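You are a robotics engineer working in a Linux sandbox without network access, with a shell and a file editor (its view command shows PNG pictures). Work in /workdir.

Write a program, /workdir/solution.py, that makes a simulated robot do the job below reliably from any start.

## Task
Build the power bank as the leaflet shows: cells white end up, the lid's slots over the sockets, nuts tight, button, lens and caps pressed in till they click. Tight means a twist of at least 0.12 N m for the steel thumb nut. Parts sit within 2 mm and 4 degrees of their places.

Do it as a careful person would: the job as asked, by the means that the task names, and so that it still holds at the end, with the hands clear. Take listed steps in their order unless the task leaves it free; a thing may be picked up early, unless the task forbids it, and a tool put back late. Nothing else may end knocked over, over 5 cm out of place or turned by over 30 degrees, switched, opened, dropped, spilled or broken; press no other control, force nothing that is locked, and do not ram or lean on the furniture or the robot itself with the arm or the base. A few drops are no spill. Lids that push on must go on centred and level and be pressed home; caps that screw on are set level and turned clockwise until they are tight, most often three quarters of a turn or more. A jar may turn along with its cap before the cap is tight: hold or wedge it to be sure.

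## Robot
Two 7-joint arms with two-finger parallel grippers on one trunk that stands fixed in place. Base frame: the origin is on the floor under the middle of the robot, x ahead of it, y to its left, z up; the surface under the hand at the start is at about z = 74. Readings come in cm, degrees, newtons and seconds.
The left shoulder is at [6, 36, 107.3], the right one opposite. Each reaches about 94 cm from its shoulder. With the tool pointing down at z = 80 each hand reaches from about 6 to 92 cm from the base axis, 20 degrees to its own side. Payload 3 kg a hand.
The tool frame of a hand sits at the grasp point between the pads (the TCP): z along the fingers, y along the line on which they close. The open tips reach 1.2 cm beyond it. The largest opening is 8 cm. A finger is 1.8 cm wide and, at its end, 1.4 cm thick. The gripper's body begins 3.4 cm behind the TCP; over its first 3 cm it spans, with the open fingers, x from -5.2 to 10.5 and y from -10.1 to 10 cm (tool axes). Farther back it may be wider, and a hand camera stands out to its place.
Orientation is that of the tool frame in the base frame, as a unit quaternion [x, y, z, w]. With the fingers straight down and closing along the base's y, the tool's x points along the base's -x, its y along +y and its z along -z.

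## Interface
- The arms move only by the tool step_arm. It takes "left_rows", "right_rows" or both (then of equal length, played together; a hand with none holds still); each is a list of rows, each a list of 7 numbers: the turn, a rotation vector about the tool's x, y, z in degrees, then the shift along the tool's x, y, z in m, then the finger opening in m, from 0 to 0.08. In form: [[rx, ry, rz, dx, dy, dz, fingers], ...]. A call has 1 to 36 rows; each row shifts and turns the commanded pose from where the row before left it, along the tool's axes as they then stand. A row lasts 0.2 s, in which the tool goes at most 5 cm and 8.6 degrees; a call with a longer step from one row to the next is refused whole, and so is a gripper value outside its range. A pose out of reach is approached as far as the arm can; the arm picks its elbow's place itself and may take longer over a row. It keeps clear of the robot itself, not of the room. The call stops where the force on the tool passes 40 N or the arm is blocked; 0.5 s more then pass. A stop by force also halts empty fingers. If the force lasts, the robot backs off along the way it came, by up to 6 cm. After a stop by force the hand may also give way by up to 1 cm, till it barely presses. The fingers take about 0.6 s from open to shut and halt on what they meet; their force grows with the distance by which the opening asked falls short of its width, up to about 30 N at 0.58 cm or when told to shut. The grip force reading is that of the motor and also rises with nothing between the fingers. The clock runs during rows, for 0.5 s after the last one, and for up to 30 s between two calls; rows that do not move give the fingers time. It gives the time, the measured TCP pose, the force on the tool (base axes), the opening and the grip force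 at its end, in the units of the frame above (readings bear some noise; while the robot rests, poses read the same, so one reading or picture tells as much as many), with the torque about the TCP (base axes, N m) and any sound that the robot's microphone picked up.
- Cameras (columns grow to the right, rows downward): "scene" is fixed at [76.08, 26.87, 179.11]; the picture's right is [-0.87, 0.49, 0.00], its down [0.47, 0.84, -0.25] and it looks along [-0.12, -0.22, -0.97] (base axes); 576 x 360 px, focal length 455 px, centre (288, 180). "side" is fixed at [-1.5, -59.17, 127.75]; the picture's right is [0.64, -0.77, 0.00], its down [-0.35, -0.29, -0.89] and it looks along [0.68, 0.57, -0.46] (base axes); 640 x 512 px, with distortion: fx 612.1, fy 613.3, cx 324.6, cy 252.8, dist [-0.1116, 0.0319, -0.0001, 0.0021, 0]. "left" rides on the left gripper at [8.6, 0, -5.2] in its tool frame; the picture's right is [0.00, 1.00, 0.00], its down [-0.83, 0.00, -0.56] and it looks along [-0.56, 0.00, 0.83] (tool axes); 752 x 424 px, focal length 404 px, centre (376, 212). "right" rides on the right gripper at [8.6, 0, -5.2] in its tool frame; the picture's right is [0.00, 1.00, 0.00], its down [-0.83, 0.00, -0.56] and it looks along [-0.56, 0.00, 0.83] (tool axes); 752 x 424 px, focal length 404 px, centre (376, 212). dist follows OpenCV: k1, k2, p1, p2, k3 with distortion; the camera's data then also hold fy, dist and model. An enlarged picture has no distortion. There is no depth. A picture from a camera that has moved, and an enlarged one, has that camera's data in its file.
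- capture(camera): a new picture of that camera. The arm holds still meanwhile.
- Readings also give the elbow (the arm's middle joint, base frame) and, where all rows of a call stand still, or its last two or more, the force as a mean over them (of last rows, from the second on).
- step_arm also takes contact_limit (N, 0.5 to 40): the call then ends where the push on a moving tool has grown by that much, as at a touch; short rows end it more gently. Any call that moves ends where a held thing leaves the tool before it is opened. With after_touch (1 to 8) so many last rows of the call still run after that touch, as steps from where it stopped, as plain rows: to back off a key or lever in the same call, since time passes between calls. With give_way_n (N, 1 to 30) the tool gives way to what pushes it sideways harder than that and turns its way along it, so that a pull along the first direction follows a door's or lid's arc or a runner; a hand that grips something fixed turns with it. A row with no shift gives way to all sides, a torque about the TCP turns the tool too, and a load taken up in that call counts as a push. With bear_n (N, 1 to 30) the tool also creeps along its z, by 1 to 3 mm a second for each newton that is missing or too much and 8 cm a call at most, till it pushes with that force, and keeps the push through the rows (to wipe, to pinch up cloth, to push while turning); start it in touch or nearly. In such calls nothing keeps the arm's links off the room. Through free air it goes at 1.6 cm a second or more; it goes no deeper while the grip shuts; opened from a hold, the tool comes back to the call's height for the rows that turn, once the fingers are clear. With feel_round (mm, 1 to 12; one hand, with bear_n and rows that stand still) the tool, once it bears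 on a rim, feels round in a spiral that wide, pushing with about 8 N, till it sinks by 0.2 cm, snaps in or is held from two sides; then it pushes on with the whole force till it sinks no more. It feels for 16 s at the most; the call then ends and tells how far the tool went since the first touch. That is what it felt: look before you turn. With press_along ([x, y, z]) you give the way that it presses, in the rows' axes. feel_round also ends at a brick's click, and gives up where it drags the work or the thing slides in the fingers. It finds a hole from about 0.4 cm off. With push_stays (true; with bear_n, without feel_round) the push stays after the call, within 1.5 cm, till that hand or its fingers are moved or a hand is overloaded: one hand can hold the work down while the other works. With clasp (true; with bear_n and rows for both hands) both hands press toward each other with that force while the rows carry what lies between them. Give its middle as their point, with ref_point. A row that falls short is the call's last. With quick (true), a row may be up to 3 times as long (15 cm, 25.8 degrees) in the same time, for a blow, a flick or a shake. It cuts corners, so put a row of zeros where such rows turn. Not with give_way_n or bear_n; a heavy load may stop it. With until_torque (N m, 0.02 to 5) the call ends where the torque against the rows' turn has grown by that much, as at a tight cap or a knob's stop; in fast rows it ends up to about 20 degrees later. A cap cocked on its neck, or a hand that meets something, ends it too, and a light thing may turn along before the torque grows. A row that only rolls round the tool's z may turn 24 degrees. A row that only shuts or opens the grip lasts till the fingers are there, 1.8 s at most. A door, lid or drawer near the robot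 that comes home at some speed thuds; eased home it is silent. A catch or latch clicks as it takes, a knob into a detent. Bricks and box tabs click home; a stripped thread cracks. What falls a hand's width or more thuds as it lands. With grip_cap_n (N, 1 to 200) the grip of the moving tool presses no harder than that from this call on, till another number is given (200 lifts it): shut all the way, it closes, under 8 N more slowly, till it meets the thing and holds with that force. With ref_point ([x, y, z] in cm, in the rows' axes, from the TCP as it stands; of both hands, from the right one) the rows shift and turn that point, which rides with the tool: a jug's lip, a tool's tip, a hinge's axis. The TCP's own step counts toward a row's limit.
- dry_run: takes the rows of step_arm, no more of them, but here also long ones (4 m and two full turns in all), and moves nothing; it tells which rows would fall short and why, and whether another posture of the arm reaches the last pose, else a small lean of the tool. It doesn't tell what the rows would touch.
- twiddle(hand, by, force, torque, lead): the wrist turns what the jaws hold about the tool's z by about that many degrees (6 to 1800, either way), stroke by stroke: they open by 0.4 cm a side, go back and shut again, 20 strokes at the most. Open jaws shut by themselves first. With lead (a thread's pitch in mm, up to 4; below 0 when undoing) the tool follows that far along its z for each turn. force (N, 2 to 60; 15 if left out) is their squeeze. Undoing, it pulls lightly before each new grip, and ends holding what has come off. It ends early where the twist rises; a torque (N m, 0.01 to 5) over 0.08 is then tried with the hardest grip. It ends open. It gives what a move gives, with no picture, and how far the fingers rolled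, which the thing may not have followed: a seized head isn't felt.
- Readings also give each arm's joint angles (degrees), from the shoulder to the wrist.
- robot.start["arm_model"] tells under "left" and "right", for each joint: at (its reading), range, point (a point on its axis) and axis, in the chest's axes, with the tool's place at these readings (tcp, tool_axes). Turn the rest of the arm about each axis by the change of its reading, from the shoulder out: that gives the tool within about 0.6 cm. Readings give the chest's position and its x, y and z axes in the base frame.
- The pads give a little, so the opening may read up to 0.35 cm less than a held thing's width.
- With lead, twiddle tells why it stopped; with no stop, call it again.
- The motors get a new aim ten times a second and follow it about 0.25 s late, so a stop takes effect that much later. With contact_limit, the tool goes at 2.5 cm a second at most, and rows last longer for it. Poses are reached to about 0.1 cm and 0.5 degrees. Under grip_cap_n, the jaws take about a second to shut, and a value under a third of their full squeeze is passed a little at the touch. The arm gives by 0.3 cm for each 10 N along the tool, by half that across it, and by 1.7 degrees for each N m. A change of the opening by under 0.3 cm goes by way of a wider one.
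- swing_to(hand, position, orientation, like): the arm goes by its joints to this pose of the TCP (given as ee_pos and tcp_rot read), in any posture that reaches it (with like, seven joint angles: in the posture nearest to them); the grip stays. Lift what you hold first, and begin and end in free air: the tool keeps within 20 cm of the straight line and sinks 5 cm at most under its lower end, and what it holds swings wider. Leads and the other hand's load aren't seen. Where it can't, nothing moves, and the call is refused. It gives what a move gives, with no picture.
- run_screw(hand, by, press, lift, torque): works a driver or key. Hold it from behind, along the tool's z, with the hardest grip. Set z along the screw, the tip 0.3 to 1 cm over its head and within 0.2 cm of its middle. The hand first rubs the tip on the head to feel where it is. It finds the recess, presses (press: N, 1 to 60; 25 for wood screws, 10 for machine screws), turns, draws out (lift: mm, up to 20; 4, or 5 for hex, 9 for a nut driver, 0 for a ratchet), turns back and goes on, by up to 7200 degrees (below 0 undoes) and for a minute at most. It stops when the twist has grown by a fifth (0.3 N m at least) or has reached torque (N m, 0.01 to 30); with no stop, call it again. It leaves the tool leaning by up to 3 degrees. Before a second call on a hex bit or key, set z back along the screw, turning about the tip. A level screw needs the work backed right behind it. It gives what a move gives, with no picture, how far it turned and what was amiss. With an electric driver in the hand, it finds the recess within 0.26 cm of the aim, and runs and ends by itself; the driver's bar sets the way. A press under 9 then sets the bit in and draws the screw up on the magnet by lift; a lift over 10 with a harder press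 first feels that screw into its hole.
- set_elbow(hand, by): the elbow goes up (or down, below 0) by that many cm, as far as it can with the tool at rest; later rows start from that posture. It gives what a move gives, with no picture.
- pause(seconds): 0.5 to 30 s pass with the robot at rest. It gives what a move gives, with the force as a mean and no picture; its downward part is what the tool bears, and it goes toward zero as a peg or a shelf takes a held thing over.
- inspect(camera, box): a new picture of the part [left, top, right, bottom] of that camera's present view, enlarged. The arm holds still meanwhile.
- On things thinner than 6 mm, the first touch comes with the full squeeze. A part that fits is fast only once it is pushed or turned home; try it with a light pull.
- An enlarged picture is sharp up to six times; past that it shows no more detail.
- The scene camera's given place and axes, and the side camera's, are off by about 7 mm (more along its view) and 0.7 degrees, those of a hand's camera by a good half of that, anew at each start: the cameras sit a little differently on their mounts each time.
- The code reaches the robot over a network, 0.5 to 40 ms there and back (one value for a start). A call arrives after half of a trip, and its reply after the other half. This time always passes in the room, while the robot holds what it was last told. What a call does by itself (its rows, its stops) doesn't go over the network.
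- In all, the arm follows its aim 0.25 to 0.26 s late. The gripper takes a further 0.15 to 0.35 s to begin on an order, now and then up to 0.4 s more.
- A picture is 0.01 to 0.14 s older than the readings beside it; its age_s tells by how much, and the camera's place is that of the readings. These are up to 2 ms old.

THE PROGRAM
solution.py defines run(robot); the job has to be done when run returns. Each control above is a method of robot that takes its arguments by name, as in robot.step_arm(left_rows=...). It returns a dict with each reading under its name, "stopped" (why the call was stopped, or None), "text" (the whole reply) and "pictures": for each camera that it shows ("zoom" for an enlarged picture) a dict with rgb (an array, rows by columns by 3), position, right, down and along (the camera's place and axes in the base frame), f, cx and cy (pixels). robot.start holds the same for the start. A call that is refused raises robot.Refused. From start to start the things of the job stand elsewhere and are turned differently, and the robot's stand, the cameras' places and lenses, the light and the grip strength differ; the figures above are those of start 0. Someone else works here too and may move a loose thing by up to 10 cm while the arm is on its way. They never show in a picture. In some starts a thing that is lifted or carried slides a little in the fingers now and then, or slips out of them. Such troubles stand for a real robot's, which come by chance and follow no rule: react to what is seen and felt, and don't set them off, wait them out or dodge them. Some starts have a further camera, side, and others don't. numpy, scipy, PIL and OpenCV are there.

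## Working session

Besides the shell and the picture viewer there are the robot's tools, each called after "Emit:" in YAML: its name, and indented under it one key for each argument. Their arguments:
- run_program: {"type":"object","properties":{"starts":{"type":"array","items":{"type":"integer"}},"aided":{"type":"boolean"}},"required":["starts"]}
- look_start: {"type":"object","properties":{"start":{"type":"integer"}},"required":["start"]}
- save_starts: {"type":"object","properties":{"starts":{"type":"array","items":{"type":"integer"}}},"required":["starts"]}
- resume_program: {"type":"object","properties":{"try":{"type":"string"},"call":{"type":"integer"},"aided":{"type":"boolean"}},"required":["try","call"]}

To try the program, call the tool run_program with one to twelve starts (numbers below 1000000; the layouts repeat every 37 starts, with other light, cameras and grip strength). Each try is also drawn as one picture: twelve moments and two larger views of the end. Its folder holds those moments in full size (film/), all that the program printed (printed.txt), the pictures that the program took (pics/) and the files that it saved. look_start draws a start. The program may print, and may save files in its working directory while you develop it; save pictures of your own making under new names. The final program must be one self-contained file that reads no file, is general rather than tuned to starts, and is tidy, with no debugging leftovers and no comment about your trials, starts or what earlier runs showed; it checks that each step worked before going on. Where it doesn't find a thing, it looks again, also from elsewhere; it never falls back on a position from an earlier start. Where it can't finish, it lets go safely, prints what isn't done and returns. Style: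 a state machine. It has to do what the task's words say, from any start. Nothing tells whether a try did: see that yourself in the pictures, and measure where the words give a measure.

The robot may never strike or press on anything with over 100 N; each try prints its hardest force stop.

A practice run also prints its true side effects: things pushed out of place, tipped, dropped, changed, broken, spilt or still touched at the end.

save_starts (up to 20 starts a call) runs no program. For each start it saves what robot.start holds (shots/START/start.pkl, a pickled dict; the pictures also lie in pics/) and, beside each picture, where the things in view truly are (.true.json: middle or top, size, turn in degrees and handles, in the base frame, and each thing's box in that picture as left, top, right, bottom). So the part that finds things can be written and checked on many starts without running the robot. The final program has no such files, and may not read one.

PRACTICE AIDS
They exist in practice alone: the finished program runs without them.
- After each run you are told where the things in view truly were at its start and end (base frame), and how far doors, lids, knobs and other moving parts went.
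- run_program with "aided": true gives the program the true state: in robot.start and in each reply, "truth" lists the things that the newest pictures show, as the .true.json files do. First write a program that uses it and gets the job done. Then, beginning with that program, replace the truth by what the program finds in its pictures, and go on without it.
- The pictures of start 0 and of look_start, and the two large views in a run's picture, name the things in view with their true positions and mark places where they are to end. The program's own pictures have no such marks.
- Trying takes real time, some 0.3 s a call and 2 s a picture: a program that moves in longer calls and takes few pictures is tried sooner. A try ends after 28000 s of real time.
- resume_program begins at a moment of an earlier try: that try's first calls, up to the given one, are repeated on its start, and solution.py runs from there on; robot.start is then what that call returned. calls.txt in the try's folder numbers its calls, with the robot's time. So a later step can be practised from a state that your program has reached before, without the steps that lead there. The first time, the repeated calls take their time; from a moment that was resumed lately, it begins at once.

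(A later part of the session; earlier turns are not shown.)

```bash
cd /workdir; cat src/c_models.py src/d_vision.py
```

```text
# ----------------------------------------------------------------------------------------------
# The kit's dimensions. A part's frame has x along its length and z up, as it sits in the power bank.
# The base's frame stands on the table, with x to the robot's right and y away from it.
# ----------------------------------------------------------------------------------------------

TABLE = 74.0
STUD_X, STUD_TOP = 3.8, 10.27
ROW_Y, CELL_PITCH, POCKET_TOP = 1.65, 2.1, 2.6
RACK_HOLES = [(x, y) for x in (-6.6, -2.2, 2.2, 6.6) for y in (-2.4, 2.4)]
FINGER_HALF_WIDTH, FINGER_THICKNESS, FINGER_TIP = 0.87, 1.43, 1.2


def base_shape():
    shape = Shape(0.27).box(0, 0, 0, 0.51, 12.38, 8.78, foot=False).block(0, 0, 0.5, 0.9, 9.6, 6.0)
    for s in (-1, 1):
        shape.box(s * 7.28, 0, 0, 0.23, 2.18, 2.355, foot=False).barrel(s * 7.405, 0, 0.23, 0.52, 0.458, rims=(0, 1))
        shape.box(s * 5.324, 0, 0.51, 0.985, 0.922, 3.965, foot=False)
        shape.box(0, s * 3.53, 0.51, 0.985, 5.97, 0.922, foot=False)
        shape.barrel(s * STUD_X, 0, 1.0, 10.04, 0.248, rims=(0, 0))
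        shape.barrel(s * STUD_X, 0, 10.04, STUD_TOP, 0.248, 0.103, rims=(0, 1))
        shape.rectangle(0, s * 1.646, 2.592, 8.452, 2.177).rectangle(0, s * 1.646, 1.076, 8.197, 0.716)
        for k in (-1, 1):
            shape.block(0, s * 1.646 + k * 1.04, 0.9, 2.592, 8.452, 0.1)
        for k in range(-2, 3):
            shape.block(k * 2.088, s * 1.646, 0.9, 2.592, 0.1, 2.177)
    return shape


def tray_shape():
    shape = Shape(0.6).box(0, 0, 0, 1.38, 27, 23, foot=False)
    shape.circle(-1.5, -8.5, 1.38, 0.39).circle(3, -8.5, 1.38, 0.55)
    return shape.rectangle(7.2, -8.5, 1.38, 1.33, 0.58).rectangle(11.2, -8.5, 1.38, 1.33, 0.58)


def rack_shape():
    shape = Shape(0.45).box(0, 0, 0, 2.0, 18, 9.6, foot=False)
    for x, y in RACK_HOLES:
        shape.circle(x, y, 2.0, 0.95)
    return shape


def leaflet_shape():
    """The leaflet's leaning board with its printed frames; the origin is the middle of its foot."""
    shape = Shape(0.8).box(0, 14.85, -0.3, 0, 42, 29.7, foot=False)
    for y in (0.85, 9.6, 18.25):
        shape.line((-20.15, y, 0), (20.15, y, 0))
    for k in range(6):
        shape.line(((k - 2.5) * 8.07, 9.6 if k in (2, 4) else 0.85, 0), ((k - 2.5) * 8.07, 26.8, 0))
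    return shape.moved(shift(0, 0, 0.25) @ turn(EX, 60)).block(0, 9.7, 0, 0.2, 42, 19.4)


def finger_edges(opening):
    """The edges of a hand's own fingers that face its camera, in the tool's frame."""
    shape = Shape(0.08)
    for s in (-1, 1):
        pad = opening / 2
        for y in (pad + 0.948, pad + FINGER_THICKNESS):
            shape.line((FINGER_HALF_WIDTH, s * y, -0.4), (FINGER_HALF_WIDTH, s * y, 0.8))
        shape.line((FINGER_HALF_WIDTH, s * (pad + 0.1), -0.51), (FINGER_HALF_WIDTH, s * (pad + 0.9), -0.51))
        shape.line((0.7, s * (pad + 0.1), 1.146), (0.7, s * (pad + 1.25), 1.146))
    return shape


def finger_solids(opening):
    shape = Shape()
    for s in (-1, 1):
        shape.block(0, s * (opening / 2 + 0.68), -0.6, 1.1, 1.76, 1.54)
        shape.block(0, s * (opening / 2 + 1.2), -3.4, -0.5, 2.1, 2.6)
    return shape


def cell_shape():
    shape = Shape(0.12).barrel(0, 0, 0, 0.1, 0.77, 0.908, rims=(1, 0)).barrel(0, 0, 0.1, 6.4, 0.908, rims=(1, 0))
    return shape.barrel(0, 0, 6.4, 6.5, 0.908, 0.758, rims=(0, 1)).circle(0, 0, 6.5, 0.397)


def charger_shape():
    shape = Shape(0.15).box(0, 0, 0, 6.0, 5.78, 0.15)
    for s in (-1, 1):
        shape.box(s * 1.3, s * 0.23, 2.6, 3.8, 1.2, 0.3).box(-s * 0.9, s * 0.14, 2.72, 3.72, 1.0, 0.12)
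        shape.line((-2.1, s * 0.08, 0.77), (2.1, s * 0.08, 0.77))
    return shape


def bar_shape():
    shape = Shape(0.15).box(0, 0, 0, 0.86, 8.49, 2.2).rectangle(0, 0, 0.86, 7.6, 0.715).rectangle(0, 0, 0, 8.2, 1.9)
    for k in range(4):
        shape.circle((k - 1.5) * CELL_PITCH, 0, 0.86, 0.213)
    return shape


def socket_board_shape():
    shape = Shape(0.15).box(0, 0, 0, 0.15, 8.8, 5.0, corner=0.35)
    shape.box(0, 0, 0.15, 0.917, 3.0, 1.39).box(-1.3, 1.7, 0.15, 0.69, 0.8, 0.8)
    for s in (-1, 1):
        shape.circle(s * STUD_X, 0, 0.15, 0.287).box(s * 1.3, -1.7, 0.15, 0.907, 1.36, 0.596)
    return shape


def sleeve_shape():
    shape = Shape(0.25)
    for z in (0, 7.73):
        shape.rectangle(0, 0, z, 9.57, 5.97, corner=0.55).rectangle(0, 0, z, 9.2, 5.6, corner=0.4)
    for s in (-1, 1):
        shape.block(0, s * 2.892, 0, 7.73, 9.1, 0.185).block(s * 4.692, 0, 0, 7.73, 0.185, 5.5)
        for t in (-1, 1):
            shape.barrel(s * 4.435, t * 2.635, 0, 7.73, 0.35, rims=(0, 0))
    return shape


def lid_shape():
    shape = Shape(0.15).box(0, 0, 0, 0.7, 9.6, 6.0, corner=0.5).rectangle(0, 0, 0.7, 2.99, 1.19)
    for z in (0, 0.7):
        shape.circle(-1.3, 1.7, z, 0.366).circle(1.3, 1.7, z, 0.518)
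        for s in (-1, 1):
            shape.circle(s * STUD_X, 0, z, 0.277).rectangle(s * 1.3, -1.7, z, 1.246, 0.506)
    return shape


def nut_shape():
    shape = Shape(0.07).barrel(0, 0, 0, 0.416, 0.6, rims=(1, 0)).barrel(0, 0, 0.416, 1.173, 0.913, rims=(1, 0))
    return shape.barrel(0, 0, 1.173, 1.3, 0.913, 0.82, rims=(0, 1)).circle(0, 0, 1.3, 0.286).circle(0, 0, 0, 0.286)


def plug_shape(stem, head, top, crown):
    shape = Shape(0.07).barrel(0, 0, 0, 0.16, stem - 0.1, stem, rims=(1, 0)).barrel(0, 0, 0.16, 0.59, stem, rims=(0, 1))
    return shape.barrel(0, 0, 0.59, 1.275, head, rims=(1, top > 1.4)).barrel(0, 0, 1.275, top, head, crown, rims=(0, 1))


def cap_shape():
    shape = Shape(0.07, outline_only=True).box(0, 0, 0.637, 1.365, 1.55, 0.957).box(0, 0, 0.165, 0.637, 1.21, 0.46)
    return shape.box(0, 0, 0, 0.165, 1.01, 0.26)


# ----------------------------------------------------------------------------------------------
# Pictures, and the fitting of shapes to their edges
# ----------------------------------------------------------------------------------------------

FAINT_EDGE = 1.5                                    # a change of colour (Lab) below this is grain
EDGE_WEIGHTS = np.float32([1.0, 1.5, 1.5])
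TABLE_COLOUR, TABLE_LAB = np.array([178, 173, 158]), np.array([71, -1, 8.5])
READING_SPREAD = np.array([0.008] * 3 + [0.035] * 3)    # how far a reading of the tool's pose may be off


class View:
    """A picture of a hand's camera. `mount` is the camera's pose in the tool's frame."""

    def __init__(self, picture, tool, mount, screens=()):
        self.rgb = np.ascontiguousarray(picture["rgb"])
        self.f = float(picture["f"])
        self.centre = np.array([picture["cx"], picture["cy"]], float) - 0.5
        self.size = np.array(self.rgb.shape[1::-1])
        self.tool = tool
        self.screens = list(screens)    # (shape, pose) of what stands in the way, such as the fingers
        self.gain = np.ones(3, np.float32)
        self.set_mount(mount)

    def set_mount(self, mount):
        self.pose = self.tool @ mount
        self.eye = self.pose[:3, 3]

    @property
    @lru_cache(8)
    def lab(self):
        return cv2.cvtColor(cv2.GaussianBlur(self.rgb.astype(np.float32) / 255, (0, 0), 0.7), cv2.COLOR_RGB2Lab)

    def balance(self, furniture):
        """Takes the colour cast out of `colours`, by the bare table."""
        bare = self.open & ~self.cover(furniture, 0.5)
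        if bare.mean() > 0.03:
            self.gain = np.float32(TABLE_COLOUR / np.maximum(np.median(self.rgb[bare], axis=0), 20))

    def colours(self, pixels=None):
        """The Lab colours at these pixels, or of the whole picture at half its size."""
        small = cv2.pyrDown(self.rgb)
        rgb = small if pixels is None else self.sample(pixels[None] / 2, small)
        return cv2.cvtColor(np.minimum(rgb * self.gain / 255, 1), cv2.COLOR_RGB2Lab)

    def project(self, points):
        local = (np.asarray(points, float) - self.eye) @ self.pose[:3, :3]
        return self.centre + self.f * local[..., :2] / np.maximum(local[..., 2:], 1e-3)

    def rays(self, pixels):
        xy = (np.asarray(pixels, float) - self.centre) / self.f
        return np.concatenate([xy, np.ones(xy.shape[:-1] + (1,))], -1) @ self.pose[:3, :3].T

    def on_level(self, pixels, z):
        rays = self.rays(pixels)
        return self.eye + rays * (z - self.eye[2]) / np.minimum(rays[..., 2:], -1e-3)

    def scale(self, point):
        """Pixels to the cm at that point."""
        return self.f / max((point - self.eye) @ self.pose[:3, 2], 1.0)

    def shows(self, points, margin=3, screens=()):
        points = np.atleast_2d(points)
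        pixels = self.project(points)
        shown = ((pixels > margin) & (pixels < self.size - 1 - margin)).all(1)
        shown[shown] = in_sight(points[shown], self.eye, [*self.screens, *screens])
        return shown

    def cover(self, things, margin_cm=0.0):
        """The mask of the pixels that these (shape, pose) pairs take up."""
        mask = np.zeros(self.rgb.shape[:2], np.uint8)
        for shape, pose in things:
            width = 1 + 2 * round(margin_cm * self.scale(pose[:3, 3]))
            for corners in shape.corners:
                pixels = np.clip(self.project(apply(pose, corners)), -3e4, 3e4)
                hull = cv2.convexHull(np.round(pixels).astype(np.int32))
                cv2.polylines(cv2.fillConvexPoly(mask, hull, 1), [hull], True, 1, min(width, 200))
        return mask > 0

    @cached_property
    def open(self):
        """Where the picture is not taken up by the hand's own fingers."""
        return ~self.cover(self.screens, 0.12)

    @lru_cache(12)
    def edge_field(self, blur):
        """For each pixel: how clearly an edge runs there, as a vector at twice its normal's angle, and if it shows."""
        sharp = max(0.6, blur / 3)
        lab = cv2.GaussianBlur(self.lab, (0, 0), sharp)
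        across, down = (cv2.Sobel(lab, -1, k, 1 - k, scale=(0.6 + sharp) / 4) for k in (1, 0))
        xx, yy, xy = (cv2.transform(a * b, EDGE_WEIGHTS[None] ** 2) for a, b in ((across, across), (down, down), (across, down)))
        weight = self.open / (xx + yy + (5 * FAINT_EDGE) ** 2)
        layers = cv2.merge([(xx - yy) * weight, 2 * xy * weight, np.float32(self.open)])
        return cv2.GaussianBlur(layers, (0, 0), 0.7 * blur)

    def visible_edges(self, shape, pose, screens=(), framed=True):
        """The shape's edge points that this view should show, and the edges' normals in the picture."""
        eye = apply(inverse(pose), self.eye)
        points, tangents = shape.edges(eye)
        keep = shape.visible(points, tangents, eye)
        if framed:
            keep[keep] = self.shows(apply(pose, points[keep]), screens=screens)
        points, tangents = points[keep], tangents[keep]
        along = self.project(apply(pose, points + 0.01 * tangents)) - self.project(apply(pose, points))
        along /= np.maximum(np.linalg.norm(along, axis=1, keepdims=True), 1e-9)
        return points, np.c_[along[:, 1], -along[:, 0]]

    def sample(self, pixels, image=None):
        pixels = np.ascontiguousarray(pixels, np.float32)
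        return cv2.remap(self.lab if image is None else image, pixels, None, cv2.INTER_LINEAR,
                         borderMode=cv2.BORDER_REPLICATE)

    def edge_strength(self, pixels, normals, reach):
        """The change of colour across each edge point, at every whole offset up to reach."""
        offsets = np.arange(-reach - 1, reach + 2)
        grid = pixels[:, None] + offsets[None, :, None] * normals[:, None]
        along = np.c_[-normals[:, 1], normals[:, 0]][:, None]
        profile = sum(self.sample(grid + k * along) for k in (-1.5, 0, 1.5)) / 3
        change = (profile[:, 2:] - profile[:, :-2]) * EDGE_WEIGHTS
        return np.linalg.norm(change, axis=2)

    def find_edges(self, pixels, normals, reach):
        """For each edge point: the offset of the nearest good edge along its normal, and its strength."""
        strength = self.edge_strength(pixels, normals, reach + 1)
        middle = strength[:, 1:-1]
        peaks = (middle >= strength[:, :-2]) & (middle >= strength[:, 2:])
        offsets = np.arange(-reach, reach + 1)
        worth = np.sqrt(middle) * peaks * np.exp(-0.5 * (offsets / (0.8 * reach)) ** 2)
        best, rows = worth.argmax(1), np.arange(len(pixels))
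        before, top, after = (strength[rows, best + k] for k in range(3))
        fraction = 0.5 * (before - after) / np.minimum(before - 2 * top + after, -1e-6)
        return offsets[best] + np.clip(fraction, -0.5, 0.5), top * peaks[rows, best]


@dataclass
class Matches:
    """Edge points of a shape paired with the edges of one picture, in linear form."""
    misses: np.ndarray          # pixels from each picture edge to the shape's edge
    weights: np.ndarray
    by_thing: np.ndarray        # how the misses change with a twist of the shape's pose
    by_camera: np.ndarray       # and with a twist of the camera's
    scale: float


def match_edges(view, shape, pose, reach_cm, screens=()):
    points, normals = view.visible_edges(shape, pose, screens)
    scale = view.scale(pose[:3, 3])
    if not len(points):
        return Matches(np.zeros(0), np.zeros(0), np.zeros((0, 6)), np.zeros((0, 6)), scale)
    offsets, strength = view.find_edges(view.project(apply(pose, points)), normals,
                                        int(np.clip(reach_cm * scale, 2, 60)))
    to_camera = inverse(view.pose) @ pose
    seen = apply(to_camera, points)
    slope = view.f / seen[:, 2:] * np.c_[normals, -(normals * seen[:, :2]).sum(1) / seen[:, 2]]
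    own = slope @ to_camera[:3, :3]
    return Matches(-offsets, np.clip((strength - FAINT_EDGE) / (2 * FAINT_EDGE), 0, 1),
                   np.c_[own, np.radians(np.cross(points, own))],
                   -np.c_[slope, np.radians(np.cross(seen, slope))], scale)


def robust_step(matches, columns, prior_offset, prior_spread, reach_cm):
    """The change of the unknowns that best removes the misses. Each view may also be off by a reading's error."""
    size, count = len(prior_spread), len(matches)
    rows = []
    for k, (match, column) in enumerate(zip(matches, columns)):
        own = np.zeros((len(match.misses), 6 * count))
        own[:, 6 * k:6 * k + 6] = match.by_camera
        rows.append(np.c_[column, own])
    slopes = np.vstack(rows)
    misses = np.concatenate([m.misses for m in matches])
    sure = np.concatenate([m.weights for m in matches])
    width = np.concatenate([np.full(len(m.misses), max(0.8, 0.25 * reach_cm * m.scale)) for m in matches])
    stiffness = np.r_[prior_spread, np.tile(READING_SPREAD, count)] ** -2.0
    offset = np.r_[prior_offset, np.zeros(6 * count)]
    step = np.zeros(len(offset))
    for soften in (3, 2, 1.5, 1, 1, 1):
        weights = sure / (1 + ((misses + slopes @ step) / (soften * width)) ** 2) ** 2 / (1.5 * width) ** 2
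        normal = slopes.T @ (slopes * weights[:, None]) + np.diag(stiffness)
        step = np.linalg.solve(normal, -slopes.T @ (weights * misses) - stiffness * offset)
    return step[:size]


def narrowing(reach_cm, finest=0.04):
    while reach_cm > finest:
        yield reach_cm
        reach_cm *= 0.7
    yield finest


def fit_pose(views, shape, pose, spread, reach_cm, screens=(), about=None):
    """Moves the pose till the shape's edges lie on the pictures'.

    `spread` is how far it may be off at first, as shifts and turns of the frame `about` (its own if left out).
    """
    first = pivot = pose if about is None else about
    link = inverse(pose) @ pivot
    carry = np.kron(np.eye(2), link[:3, :3])
    carry[:3, 3:] = np.radians(np.cross(link[:3, 3], link[:3, :3].T).T)
    for reach in narrowing(reach_cm):
        matches = [match_edges(view, shape, pivot @ inverse(link), reach, screens) for view in views]
        pivot = pivot @ twist(robust_step(matches, [m.by_thing @ carry for m in matches],
                                          untwist(inverse(first) @ pivot), np.asarray(spread, float), reach))
    return pivot @ inverse(link)


def edge_hits(views, shape, pose, screens=(), within_cm=0.03):
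    """For each visible edge point of the shape, how well a picture bears it out, from 0 to 1."""
    matches = [match_edges(view, shape, pose, 2 * within_cm, screens) for view in views]
    return np.concatenate([m.weights * (np.abs(m.misses) < max(1.2, within_cm * m.scale)) for m in matches])


def support(views, shape, pose, screens=(), within_cm=0.03):
    """The share of the shape's visible edges that the pictures bear out."""
    hits = edge_hits(views, shape, pose, screens, within_cm)
    return float(hits.sum() / max(len(hits), 20))


def sweep(views, shape, poses, radius, step, count):
    """Slides the shape from each of the poses over the level, and returns the likeliest placings, best first."""
    xs, ys = (np.arange(-r, r + step / 2, step) for r in np.broadcast_to(radius, 2))
    offsets = np.stack(np.meshgrid(xs, ys), -1).reshape(-1, 2).astype(np.float32)
    fields = [view.edge_field(max(1, round(step * view.scale(poses[0][:3, 3])))) for view in views]
    found = []
    for pose in poses:
        sums = np.zeros((len(offsets), 2), np.float32)
        for view, field in zip(views, fields):
            points, normals = view.visible_edges(shape, pose, framed=False)
            some = np.linspace(0, len(points) - 1, min(len(points), 90)).astype(int)
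            points, (nx, ny) = apply(pose, points[some]), normals[some].T.astype(np.float32)
            middle = view.project(points)
            slopes = np.stack([view.project(points + e / 2) - view.project(points - e / 2) for e in (EX, EY)])
            pixels = (offsets @ slopes.reshape(2, -1).astype(np.float32)).reshape(len(offsets), -1, 2)
            seen = cv2.remap(field, pixels + middle.astype(np.float32), None, cv2.INTER_NEAREST)
            weights = np.zeros((len(points), 3, 2), np.float32)
            weights[:, 0, 0], weights[:, 1, 0], weights[:, 2, 1] = nx * nx - ny * ny, 2 * nx * ny, 1
            sums += seen.reshape(len(offsets), -1) @ weights.reshape(-1, 2) / len(points)
        hits, shown = sums.T
        score = (hits / np.maximum(shown + 0.2, 1.0)).reshape(len(ys), len(xs))
        peaks = np.flatnonzero(score == cv2.dilate(score, np.ones((5, 5))))
        found += [(score.flat[k], shift(*offsets[k]) @ pose) for k in peaks[np.argsort(-score.flat[peaks])[:2]]]
    return [pose for _, pose in sorted(found, key=lambda pair: -pair[0])[:count]]


def rummage(views, paints, shape, poses, radius, step, count):
    """Shifts the shape every way from each of the poses, which share their middle. Returns the likeliest placings.

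    `paints` tell for each view, at half its size, how far each pixel has the shape's colour.
    """
    middle, corners = apply(poses[0], shape.ball[0]), np.vstack(shape.corners)
    reach, own = math.ceil(radius / step), math.ceil(1.25 * shape.ball[1] / step)
    offsets = step * np.array(list(itertools.product(range(-reach, reach + 1), repeat=3)))
    offsets = offsets[np.linalg.norm(offsets, axis=1) <= radius]
    steps = np.arange(-reach - own, reach + own + 1)

    def rater(view, paint):
        centre, pitch = view.project(middle), step * view.scale(middle)
        grid = np.float32(centre + pitch * np.stack(np.meshgrid(steps, steps), -1))
        paint = cv2.remap(cv2.GaussianBlur(paint, (0, 0), pitch / 5), grid / 2, None, cv2.INTER_LINEAR)
        edges = cv2.remap(view.edge_field(max(1, round(0.8 * pitch))), grid, None, cv2.INTER_LINEAR)
        windows = np.lib.stride_tricks.sliding_window_view(edges, (2 * reach + 1,) * 2, (0, 1))

        def cells(points, half):
            return np.clip(np.round((view.project(points) - centre) / pitch) + half, 0, 2 * half).astype(np.int32)

        def rate(pose):
            points, normals = view.visible_edges(shape, pose, framed=False)
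            some = np.linspace(0, len(points) - 1, min(len(points), 70)).astype(int)
            seen, (nx, ny) = windows[tuple(cells(apply(pose, points[some]), own).T[::-1])], normals[some].T.astype(np.float32)
            hits = np.tensordot(np.c_[nx * nx - ny * ny, 2 * nx * ny], seen[:, :2]) / (seen[:, 2].sum(0) + 0.5 * len(some))
            outline = cv2.fillConvexPoly(np.zeros((2 * own + 1,) * 2, np.float32), cv2.convexHull(cells(apply(pose, corners), own)), 1)
            painted = cv2.matchTemplate(0.1 + paint, outline, cv2.TM_CCORR) ** 2 / outline.sum()
            return (hits * painted)[rows, columns]

        columns, rows = cells(middle + offsets, reach).T
        return rate

    raters, found = list(map(rater, views, paints)), []
    for pose in poses:
        scores = sum(rate(pose) for rate in raters) * (offsets[:, 2] + apply(pose, corners)[:, 2].min() > TABLE - 2 * step)
        found.append((scores.max(), shift(*offsets[scores.argmax()]) @ pose))
    return [pose for _, pose in sorted(found, key=lambda pair: -pair[0])[:count]]


def rough_mount(views, shape, pose, mount):
    """A first guess of a camera's mount and a standing shape's pose, from where each view alone shows the shape."""
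    marks = np.vstack(shape.corners)[::7]
    seen = []
    for view in views:
        view.set_mount(mount)
        fits = [fit_pose([view], shape, guess, [0.3, 0.3, 0.3, 0.5, 0.5, 2], 0.2)
                for guess in sweep([view], shape, [pose], 1.8, 0.12, 2)]
        seen.append(view.project(apply(max(fits, key=lambda fit: support([view], shape, fit, within_cm=0.05)), marks)))

    def misses(x):
        moved = apply(pose @ flat(x[0], x[1], 0, x[2]), marks)
        for view in views:
            view.set_mount(mount @ twist(x[3:]))
        return np.concatenate([x[3:] / 0.4, *((view.project(moved) - pixels).ravel() / view.scale(pose[:3, 3]) / 0.2
                                              for view, pixels in zip(views, seen))])

    x = least_squares(misses, np.zeros(9), loss="soft_l1", f_scale=0.5).x
    return pose @ flat(x[0], x[1], 0, x[2]), mount @ twist(x[3:])


def fit_mount(views, finger_views, shape, pose, spread, mount, reach_cm):
    """Fits a camera's mount and a shape's pose together. Finger views are (view, the fingers' shape)."""
    first_pose, first_mount = pose, mount
    for reach in narrowing(reach_cm):
        for view in [*views, *(view for view, _ in finger_views)]:
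            view.set_mount(mount)
        of_shape = [match_edges(view, shape, pose, reach) for view in views]
        of_fingers = [match_edges(view, fingers, view.tool, reach / 2) for view, fingers in finger_views]
        columns = [np.c_[m.by_thing, m.by_camera] for m in of_shape]
        columns += [np.c_[0 * m.by_thing, m.by_camera] for m in of_fingers]
        offset = np.r_[untwist(inverse(first_pose) @ pose), untwist(inverse(first_mount) @ mount)]
        step = robust_step(of_shape + of_fingers, columns, offset, np.r_[spread, [0.5] * 6], reach)
        pose, mount = pose @ twist(step[:6]), mount @ twist(step[6:])
    for view in [*views, *(view for view, _ in finger_views)]:
        view.set_mount(mount)
    return pose, mount
```

```bash
cd /workdir; cat src/e_robot.py src/f_kinds.py
```

```text
# ----------------------------------------------------------------------------------------------
# The robot's hands
# ----------------------------------------------------------------------------------------------

DOWN = frame((0, 0, 0), -EZ, -EX)
MAX_ROWS, MAX_OPENING = 36, 8.0
MIN_STRETCH, MAX_STRETCH, MAX_ROLL = 24.0, 71.2, 150.0
UPPER_ARM, FOREARM = 32.66, 39.28


def leaning(direction):
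    """The least turn that takes straight down to this direction."""
    return turn(np.cross(-EZ, direction), angle_between(-EZ, direction))


def pointing(origin, direction=-EZ, yaw=0.0):
    """The tool pose with the fingers along direction. At yaw 0 the camera is on the robot's side."""
    return placed(leaning(direction) @ turn(EZ, yaw) @ DOWN, origin)


def tipped(heading, degrees):
    """Straight down, tipped by so many degrees toward a heading."""
    return (turn(EZ, heading) @ turn(EY, -degrees))[:3, :3] @ -EZ


def tool_yaw(pose):
    return yaw_of(inverse(leaning(pose[:3, 2])) @ pose @ inverse(DOWN))


def row_between(a, b, opening):
    step = untwist(inverse(a) @ b)
    return [*map(float, step[3:]), *map(float, step[:3] / 100), float(np.clip(opening, 0, MAX_OPENING)) / 100]


class Hand:
    def __init__(self, rig, name):
        self.rig, self.name = rig, name
        self.side = 1 if name == "left" else -1
        self.shoulder = np.array([6.0, 36.0 * self.side, 107.3])
        self.read(rig.robot.start)
        picture = rig.robot.start["pictures"][name]
        self.mount = twist([8.645, 0, -5.24, -26.82, -26.82, 87.1])     # the camera's design place, until calibrated
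        self.lens = {key: picture[key] for key in ("f", "cx", "cy")}
        self.picture_size = np.array(picture["rgb"].shape[1::-1])
        self.aim, self.opening = self.pose, min(self.width, MAX_OPENING)
        self.barred = []        # poses that the arm has turned out not to reach

    def read(self, reply):
        self.pose = shift(*reply[f"{self.name}_ee_pos"])
        self.pose[:3, :3] = Rotation.from_quat(reply[f"{self.name}_tcp_rot"]).as_matrix()
        self.width = reply[f"{self.name}_width"]
        self.joints = reply[f"{self.name}_joint angles"]

    def heading(self, point):
        return math.degrees(math.atan2(point[1] - self.shoulder[1], point[0] - self.shoulder[0]))

    def roll(self, pose):
        """How far the wrist is rolled from the middle of its range at this pose."""
        return wrap(tool_yaw(pose) - self.heading(pose[:3, 3]) + 45 * self.side)

    def wrist(self, pose):
        """The middle of the wrist joint at this pose."""
        flange = pose[:3, 3] - 20.8 * pose[:3, 2]
        inward = self.shoulder - flange
        return flange + 8.8 * unit(inward - (inward @ pose[:3, 2]) * pose[:3, 2])

    def stretch(self, pose):
        return distance(self.wrist(pose), self.shoulder)

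    def reaches(self, pose):
        return (MIN_STRETCH < self.stretch(pose) < MAX_STRETCH and abs(self.roll(pose)) < MAX_ROLL
                and not any(distance(pose[:2, 3], other[:2, 3]) < 2.5 and turn_between(pose, other) < 22 for other in self.barred))

    def posture(self, pose):
        """About the joint angles that put the tool at this pose with the elbow upright."""
        def corner(a, b, opposite):
            return math.degrees(math.acos(np.clip((a * a + b * b - opposite * opposite) / (2 * a * b), -1, 1)))

        wrist, span = self.wrist(pose), self.stretch(pose)
        heading = self.heading(wrist)
        shoulder = angle_between(wrist - self.shoulder, EZ) - corner(UPPER_ARM, span, FOREARM) - 14.6
        elbow = 206.8 - corner(UPPER_ARM, FOREARM, span)
        lean = 90 - angle_between(pose[:3, 2], turn(EZ, heading)[:3, 0])
        return [-self.side * heading, shoulder, 0.0, elbow, 0.0, 180 - shoulder - elbow - lean, self.side * self.roll(pose) - 45]

    def past_tangle(self, poses):
        """The first pose of a way past where the upper arm is upright, for rows wind the shoulder up there; or None."""
        upright = [k for k, pose in enumerate(poses) if self.posture(pose)[1] < 8]
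        if abs(self.joints[2]) > 65 or (upright and distance(poses[0][:2, 3], poses[-1][:2, 3]) > 6):
            return poses[min(max(upright, default=0) + 1, len(poses) - 1)]
        return None

    def swing(self, goal):
        """Goes to the goal by the joints, into a plain posture, if it can. Returns why it was stopped, or None."""
        try:
            reply = self.rig.call("swing_to", hand=self.name, position=goal[:3, 3].tolist(), like=self.posture(goal),
                                  orientation=Rotation.from_matrix(goal[:3, :3]).as_quat().tolist())
        except self.rig.robot.Refused:
            return None
        self.aim = self.pose if reply["stopped"] else goal
        return reply["stopped"]

    def line(self, start, goal, pace=4.8, degrees=8.0):
        """Poses along a straight way, with the wrist rolling inside its range."""
        yaws = [self.roll(p) + self.heading(p[:3, 3]) - 45 * self.side for p in (start, goal)]
        if abs(wrap(yaws[1] - yaws[0])) < 15:
            yaws[1] = yaws[0] + wrap(yaws[1] - yaws[0])
        leans = [untwist(leaning(p[:3, 2]))[3:] for p in (start, goal)]
        swing = abs(yaws[1] - yaws[0]) + distance(*leans)
        count = max(1, math.ceil(distance(start[:3, 3], goal[:3, 3]) / pace - 1e-6), math.ceil(swing / degrees))
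        return [placed(twist([0, 0, 0, *(leans[0] + t * (leans[1] - leans[0]))])
                       @ turn(EZ, yaws[0] + t * (yaws[1] - yaws[0])) @ DOWN,
                       start[:3, 3] + t * (goal[:3, 3] - start[:3, 3])) for t in np.arange(1, count + 1) / count]

    def way(self, *goals, **pace):
        poses = [self.aim]
        for goal in goals:
            poses += self.line(poses[-1], goal, **pace)
        return poses[1:]

    def move(self, *goals, opening=None, rest=1, pace=4.8, **options):
        """Goes through the goals and rests some rows. Returns why it was stopped, or None."""
        if opening is not None:
            self.opening = opening
        poses = self.way(*goals, pace=pace)
        return self.rig.play({self: poses + [poses[-1] if poses else self.aim] * rest}, **options)

    def settle(self, goal, point=(0, 0, 0), within=0.05, **options):
        """Goes to the goal, and corrects the aim till a point of the tool is where it should be."""
        stopped = self.move(goal, rest=2, **options)
        for share in (0.85, 0.5, 0.4, 0.4):
            miss = apply(self.pose, point) - apply(goal, point)
            if stopped or np.abs(miss).max() < within or np.abs(miss).max() > 1:
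                break
            self.aim = shift(*(share * miss)) @ self.aim
            stopped = self.move(goal, **options)
        return stopped

    def bear(self, force, *goals, **options):
        """Goes through the goals, or stands, while it presses straight down."""
        return self.move(*goals, bear_n=force, press_along=(-self.aim[2, :3]).tolist(), **options)

    def grip(self, force):
        self.move(opening=0, grip_cap_n=force)

    def can_go(self, *goals):
        poses = [self.aim, *self.way(*goals, pace=25, degrees=30)]
        rows = [row_between(a, b, self.opening) for a, b in zip(poses, poses[1:])]
        return "every row is in reach" in self.rig.robot.dry_run(**{f"{self.name}_rows": rows})["text"]

    def seeing(self, target, away, direction=-EZ, yaw=0.0):
        """The tool pose from which the camera looks at the target from so far away."""
        camera = pointing((0, 0, 0), direction, yaw) @ self.mount
        return pointing(np.asarray(target) - away * camera[:3, 2] - camera[:3, 3], direction, yaw)

    def picture(self, box=None):
        if box is None:
            picture = self.rig.robot.capture(camera=self.name)["pictures"][self.name]
        else:
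            picture = self.rig.robot.inspect(camera=self.name, box=[int(b) for b in box])["pictures"]["zoom"]
        return View(picture, self.pose, self.mount, [(finger_solids(self.width), self.pose)])

    def zoom(self, points, margin_cm=0.0):
        """A picture enlarged so that it just holds the points."""
        seen = apply(inverse(self.pose @ self.mount), np.atleast_2d(points))
        pixels = [self.lens["cx"], self.lens["cy"]] + self.lens["f"] * seen[:, :2] / np.maximum(seen[:, 2:], 1)
        half = np.ptp(pixels, axis=0) / 2 + margin_cm * self.lens["f"] / max(seen[:, 2].mean(), 1)
        half = np.clip((half / self.picture_size).max(), 1 / 12, 1 / 2) * self.picture_size
        middle = np.clip((pixels.min(0) + pixels.max(0)) / 2, half, self.picture_size - half)
        return self.picture(np.r_[middle - half, middle + half])


class Rig:
    def __init__(self, robot):
        self.robot = robot
        self.clicks = self.drops = 0        # how often something was heard to snap in, and felt to leave the fingers
        self.left, self.right = self.hands = [Hand(self, "left"), Hand(self, "right")]

    def other(self, hand):
        return self.right if hand is self.left else self.left

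    def call(self, control, **arguments):
        reply = getattr(self.robot, control)(**arguments)
        for hand in self.hands:
            hand.read(reply)
        self.clicks += bool(re.search("heard:.*(snap|click)", reply["text"]))
        self.drops += "left the tool" in reply["text"]
        return reply

    def play(self, ways, **options):
        """Plays a list of poses for one hand or for both. Returns why it was stopped, or None."""
        count = max(map(len, ways.values()))
        for first in range(0, count, MAX_ROWS):
            rows = {}
            for hand, way in ways.items():
                poses = [hand.aim] + (way + way[-1:] * (count - len(way)))[first:first + MAX_ROWS]
                rows[f"{hand.name}_rows"] = [row_between(a, b, hand.opening) for a, b in zip(poses, poses[1:])]
                hand.aim = poses[-1]
            stopped = self.call("step_arm", **rows, **options)["stopped"]
            if not stopped and "bear_n" not in options and any(distance(h.aim[:3, 3], h.pose[:3, 3]) > 2 for h in ways):
                stopped = "the arm fell short"
            if stopped or "bear_n" in options:
                for hand in ways:
                    kept_turn = "row's line" in str(stopped) and turn_between(hand.aim, hand.pose) < 0.8
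                    hand.aim = placed(hand.aim, hand.pose[:3, 3]) if kept_turn else hand.pose
            if stopped:
                return stopped
        return None


# ----------------------------------------------------------------------------------------------
# The kinds of part: how each looks, how it can lie and how it can be held
# ----------------------------------------------------------------------------------------------

UPRIGHT, INVERTED, ON_SIDE, KEELED, ON_END = np.eye(4), turn(EX, 180), turn(EX, 90), turn(EX, 56), turn(EY, 90)
SLIGHT_TILTS = (0, 7, -7, 15, -15)
TILTS = (*SLIGHT_TILTS, 28, -28, 40, -40)
STEEP_TILTS = (56, -56, 72, -72, 90, -90)


@dataclass(eq=False)
class Hold:
    grip: np.ndarray        # the tool's pose in the part's frame
    width: float
    cost: float
    seats: bool = False     # whether the part may be put in its place from this hold
    lay: np.ndarray = None  # given for a rough hold: the way in which the part lay

    @property
    def rough(self):
        """Whether the part may have turned in the fingers, so that it can only be set down again."""
        return self.lay is not None


def holds(tips, width, tilt=0, spin=0, cost=0.0, seats=False):
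    """The fingertips' middle at a point, closing along y (before the spin), tilted from straight down.

    There are two such holds, with the camera on either side.
    """
    grip = turn(EZ, spin) @ shift(*tips) @ turn(EY, -tilt) @ DOWN @ shift(0, 0, -FINGER_TIP)
    return [Hold(grip @ turn(EZ, roll), width, cost, seats) for roll in (0, 180)]


def from_above(lowest, width, tilts=(0,), along=0.0, cost=0.0, seats=(0,), spin=0):
    """Holds in which the fingers reach down to a height. Tilted pads are set so that their lower corner grips."""
    found = []
    for tilt in tilts:
        angle = abs(tilt)
        corner = FINGER_HALF_WIDTH * math.cos(math.radians(angle))
        forward = min(0.015 * angle, corner) if angle <= 45 else corner + 0.45 * (angle - 45) / 45
        found += holds((along + math.copysign(forward, tilt), 0, lowest + FINGER_HALF_WIDTH * math.sin(math.radians(angle))),
                       width, tilt, spin, cost + min(angle, 45) / 25 + abs(along) / 4, tilt in seats)
    return found


def from_below(highest, width, tilts=(0,), along=0.0, cost=0.0, spin=0):
    return [Hold(INVERTED @ hold.grip, width, hold.cost)
            for hold in from_above(-highest, width, tilts, along, cost, spin=spin)]


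def by_the_neck(length, width, cost=0.0, spin=0):
    """Holds on the narrow lower end of a nut or a plug."""
    return [hold for tilts, along in ((TILTS + STEEP_TILTS, 0), ((0,), 0.35), ((0,), -0.35))
            for hold in from_below(length - 0.06, width, tilts, along, cost + abs(along) / 2, spin)]


def by_the_head(lowest, width, seats=TILTS, cost=0.0, spin=0):
    return [hold for tilts, along in ((TILTS + STEEP_TILTS, 0), ((0,), 0.35), ((0,), -0.35))
            for hold in from_above(lowest, width, tilts, along, cost + abs(along), seats, spin)]


@dataclass(eq=False)
class Kind:
    name: str
    shape: Shape
    count: int
    colour: tuple           # Lab
    colour_spread: tuple
    symmetry: int           # the least turn about its z after which it is the same
    rests: list             # the ways in which it can lie
    parks: list             # those in which it stays when it is put down
    holds: list
    reversible: bool = False    # whether it is the same upside down

    @property
    def middle(self):
        return self.shape.ball[0]

    @cached_property
    def size(self):
        return float(np.ptp(self.shape.skin, axis=0).max())

    @cached_property
    def breadth(self):
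        return float(np.ptp(self.shape.skin, axis=0)[:2].min() if self.size > 2 else self.size)

    @property
    def small(self):
        return self.size < 2

    @cached_property
    def turns(self):
        turns = [turn(EZ, angle) for angle in range(0, 360, self.symmetry)]
        return turns + [self.end_for_end @ t for t in turns if self.reversible]

    @cached_property
    def end_for_end(self):
        return shift(0, 0, 2 * self.middle[2]) @ INVERTED

    @cached_property
    def mistakes(self):
        """The turns that change it, though they leave its outline much the same."""
        skin, found = self.shape.skin, [UPRIGHT]
        pivot = shift(*self.middle[:2], skin[:, 2].mean())
        for rotation in [] if self.small else Rotation.create_group("O").as_matrix():
            turned = pivot @ frame((0, 0, 0), rotation[:, 2], rotation[:, 0]) @ inverse(pivot)
            alike = np.abs(np.ptp(apply(turned, skin), axis=0) - np.ptp(skin, axis=0)).max() < 0.3
            if alike and all(turn_between(known @ t, turned) > 1 for known in found for t in self.turns):
                found.append(turned)
        return found[1:]

    @cached_property
    def attitudes(self):
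        """Turns spread over all the ways in which its outline can be turned, finest for the heading of a slender part."""
        extent = np.ptp(self.shape.skin, axis=0)
        step, spin_step, first = (7.5, 30, ON_END if extent.argmax() == 0 else UPRIGHT) if self.size > 3 * np.median(extent) \
            else (15, 15, UPRIGHT) if self.small else (11.25, 12, UPRIGHT)
        return [turn(EZ, heading) @ turn(EY, pitch) @ turn(EZ, spin) @ first for pitch in np.arange(0, 181 if self.small else 91, step)
                for heading in np.linspace(0, 360, max(1, round(360 / step * math.sin(math.radians(pitch)))), endpoint=False)
                for spin in range(0, min(self.symmetry, 180), spin_step)]

    def yaws(self, rest, step):
        """The headings in which it looks different when it lies that way."""
        period = self.symmetry if abs(rest[2, 2]) > 0.999 else 360
        return np.linspace(0, period, max(1, round(period / step)) if period > ROUND else 1, endpoint=False)

    def resting(self, rest, x, y, level, yaw=0.0):
        """The pose in which it lies that way on a level, with its middle over x and y."""
        pose = rest @ shift(*-self.middle)
        return flat(x, y, level - apply(pose, self.shape.skin)[:, 2].min(), yaw) @ pose

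    def likeness(self, colours):
        return np.exp(-0.5 * (((colours - np.float32(self.colour)) / np.float32(self.colour_spread)) ** 2).sum(-1))


ROUND = 15
BOTH_WAYS, ALL_WAYS = [UPRIGHT, INVERTED], [UPRIGHT, INVERTED, ON_SIDE, KEELED]
CELL = Kind("cell", cell_shape(), 8, (50, -30, 18), (25, 10, 10), ROUND, [UPRIGHT, ON_SIDE], [UPRIGHT],
            from_above(4.8, 1.82, (*TILTS, 50, -50), seats=SLIGHT_TILTS) + from_above(5.35, 1.82, cost=0.8)
            + from_below(1.7, 1.82, TILTS, cost=0.5)
            + [hold for z in (1.0, 2.2, 3.2, 4.6, 5.5) for slant in (0, 15, -15, 30, -30, -43)
               for hold in holds((0.78 - FINGER_HALF_WIDTH * math.sin(math.radians(abs(slant))), 0, z), 1.82, 90 + slant,
                                 cost=1.0 + abs(z - 3) / 5)])
CHARGER = Kind("charging board", charger_shape(), 1, (31, 10, -29), (18, 7, 10), 180, [UPRIGHT, ON_SIDE], [],
               from_above(5.28, 0.15)
               + [Hold(turn(EX, -90 * side) @ hold.grip, hold.width, hold.cost) for side in (1, -1) for lowest in (0.04, -0.1)
                  for hold in holds((-2.0 * side, 0, lowest), 5.78, spin=90, cost=1.2 + 2 * lowest)])
BAR = Kind("contact bar", bar_shape(), 2, (41, 42, 23), (18, 10, 9), 180, BOTH_WAYS, BOTH_WAYS,
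           [hold for along in (0, 1.2, -1.2, 2.3, -2.3, 3.2, -3.2) for tilts in [(0, 14, -14, 28, -28)]
            for hold in from_above(0.15, 2.2, tilts, along) + from_below(0.72, 2.2, tilts, along)
            + from_above(0.35, 2.2, along=along, cost=0.3)])
SOCKET_BOARD = Kind("socket board", socket_board_shape(), 1, (36, -24, 11), (12, 7, 7), 360, BOTH_WAYS, [],
                    from_above(-0.6, 5.0) + from_above(0.3, 3.0, (0, 15, -15), cost=1.5, spin=90)
                    + [hold for along in (2.3, -2.3) for hold in from_below(0.6, 5.0, (0, 15, -15), along)])
SLEEVE = Kind("sleeve", sleeve_shape(), 1, (30, 0, -19), (18, 6, 8), 180, [UPRIGHT, ON_SIDE, ON_END], [UPRIGHT],
              from_above(5.6, 5.97, TILTS, seats=SLIGHT_TILTS)
              + [hold for wall, spin in ((2.9, 0), (4.7, 90)) for tilt in TILTS
                 for hold in holds((0, wall, 6.2), 0.2, tilt, spin, 1.5 + abs(tilt) / 25)], reversible=True)
LID = Kind("lid", lid_shape(), 1, (58, 0, -4), (12, 4, 4), 360, BOTH_WAYS, BOTH_WAYS,
           from_above(-0.4, 6.0) + [hold for along in (0, 2.2, -2.2) for hold in
                                    from_above(0.12, 6.0, (0, 15, -15), along, 0.6) + from_below(0.58, 6.0, along=along)])
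NUT = Kind("nut", nut_shape(), 2, (72, 0, 0), (30, 5, 5), ROUND, ALL_WAYS, BOTH_WAYS,
           from_above(0.2, 1.8, TILTS) + from_above(0.55, 1.8, cost=0.3) + by_the_head(0.55, 1.8, (), 0.5)
           + by_the_neck(0.416, 1.2))
BUTTON = Kind("button", plug_shape(0.346, 0.647, 1.35, 0.6), 1, (45, 33, 42), (20, 10, 12), ROUND, ALL_WAYS, [INVERTED],
              by_the_head(0.69, 1.3) + by_the_neck(0.59, 0.69))
LENS = Kind("lens", plug_shape(0.498, 0.8, 1.5, 0.57), 1, (75, -1, 7), (22, 5, 5), ROUND, ALL_WAYS, BOTH_WAYS,
            by_the_head(0.69, 1.6) + by_the_neck(0.59, 1.0))
CAP = Kind("cap", cap_shape(), 2, (16, 0, 0), (12, 7, 7), 180, [*ALL_WAYS, ON_END], BOTH_WAYS,
           by_the_head(0.72, 0.97) + by_the_head(0.72, 1.58, cost=0.6, spin=90)
           + by_the_neck(0.637, 0.46) + by_the_neck(0.637, 1.22, 0.3, 90))
KINDS = [CELL, CHARGER, BAR, SOCKET_BOARD, SLEEVE, LID, NUT, BUTTON, LENS, CAP]
PLUGS = [BUTTON, LENS, CAP]


@dataclass(eq=False)
class Part:
    kind: Kind
    pose: np.ndarray
    score: float = 0.0          # the share of its edges that were seen
    evidence: float = 0.0       # how many more of them than chance would give
    sure: bool = False          # whether it is known well enough to be gripped
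    leeway: float = 0.0         # how much farther than usual it may be from that pose
    doomed: bool = None         # whether the finished bank would leave no room to grip it, once that is worked out

    @property
    def body(self):
        return self.kind.shape, self.pose

    @property
    def middle(self):
        return apply(self.pose, self.kind.middle)

    @property
    def skin(self):
        return apply(self.pose, self.kind.shape.skin)

    def hidden(self, eye, things):
        """The share of it that these things hide from an eye."""
        points = self.skin[::1 + len(self.kind.shape.skin) // 40]
        return 1 - in_sight(points + 0.25 * EZ, eye, things, 0.2).mean()
```

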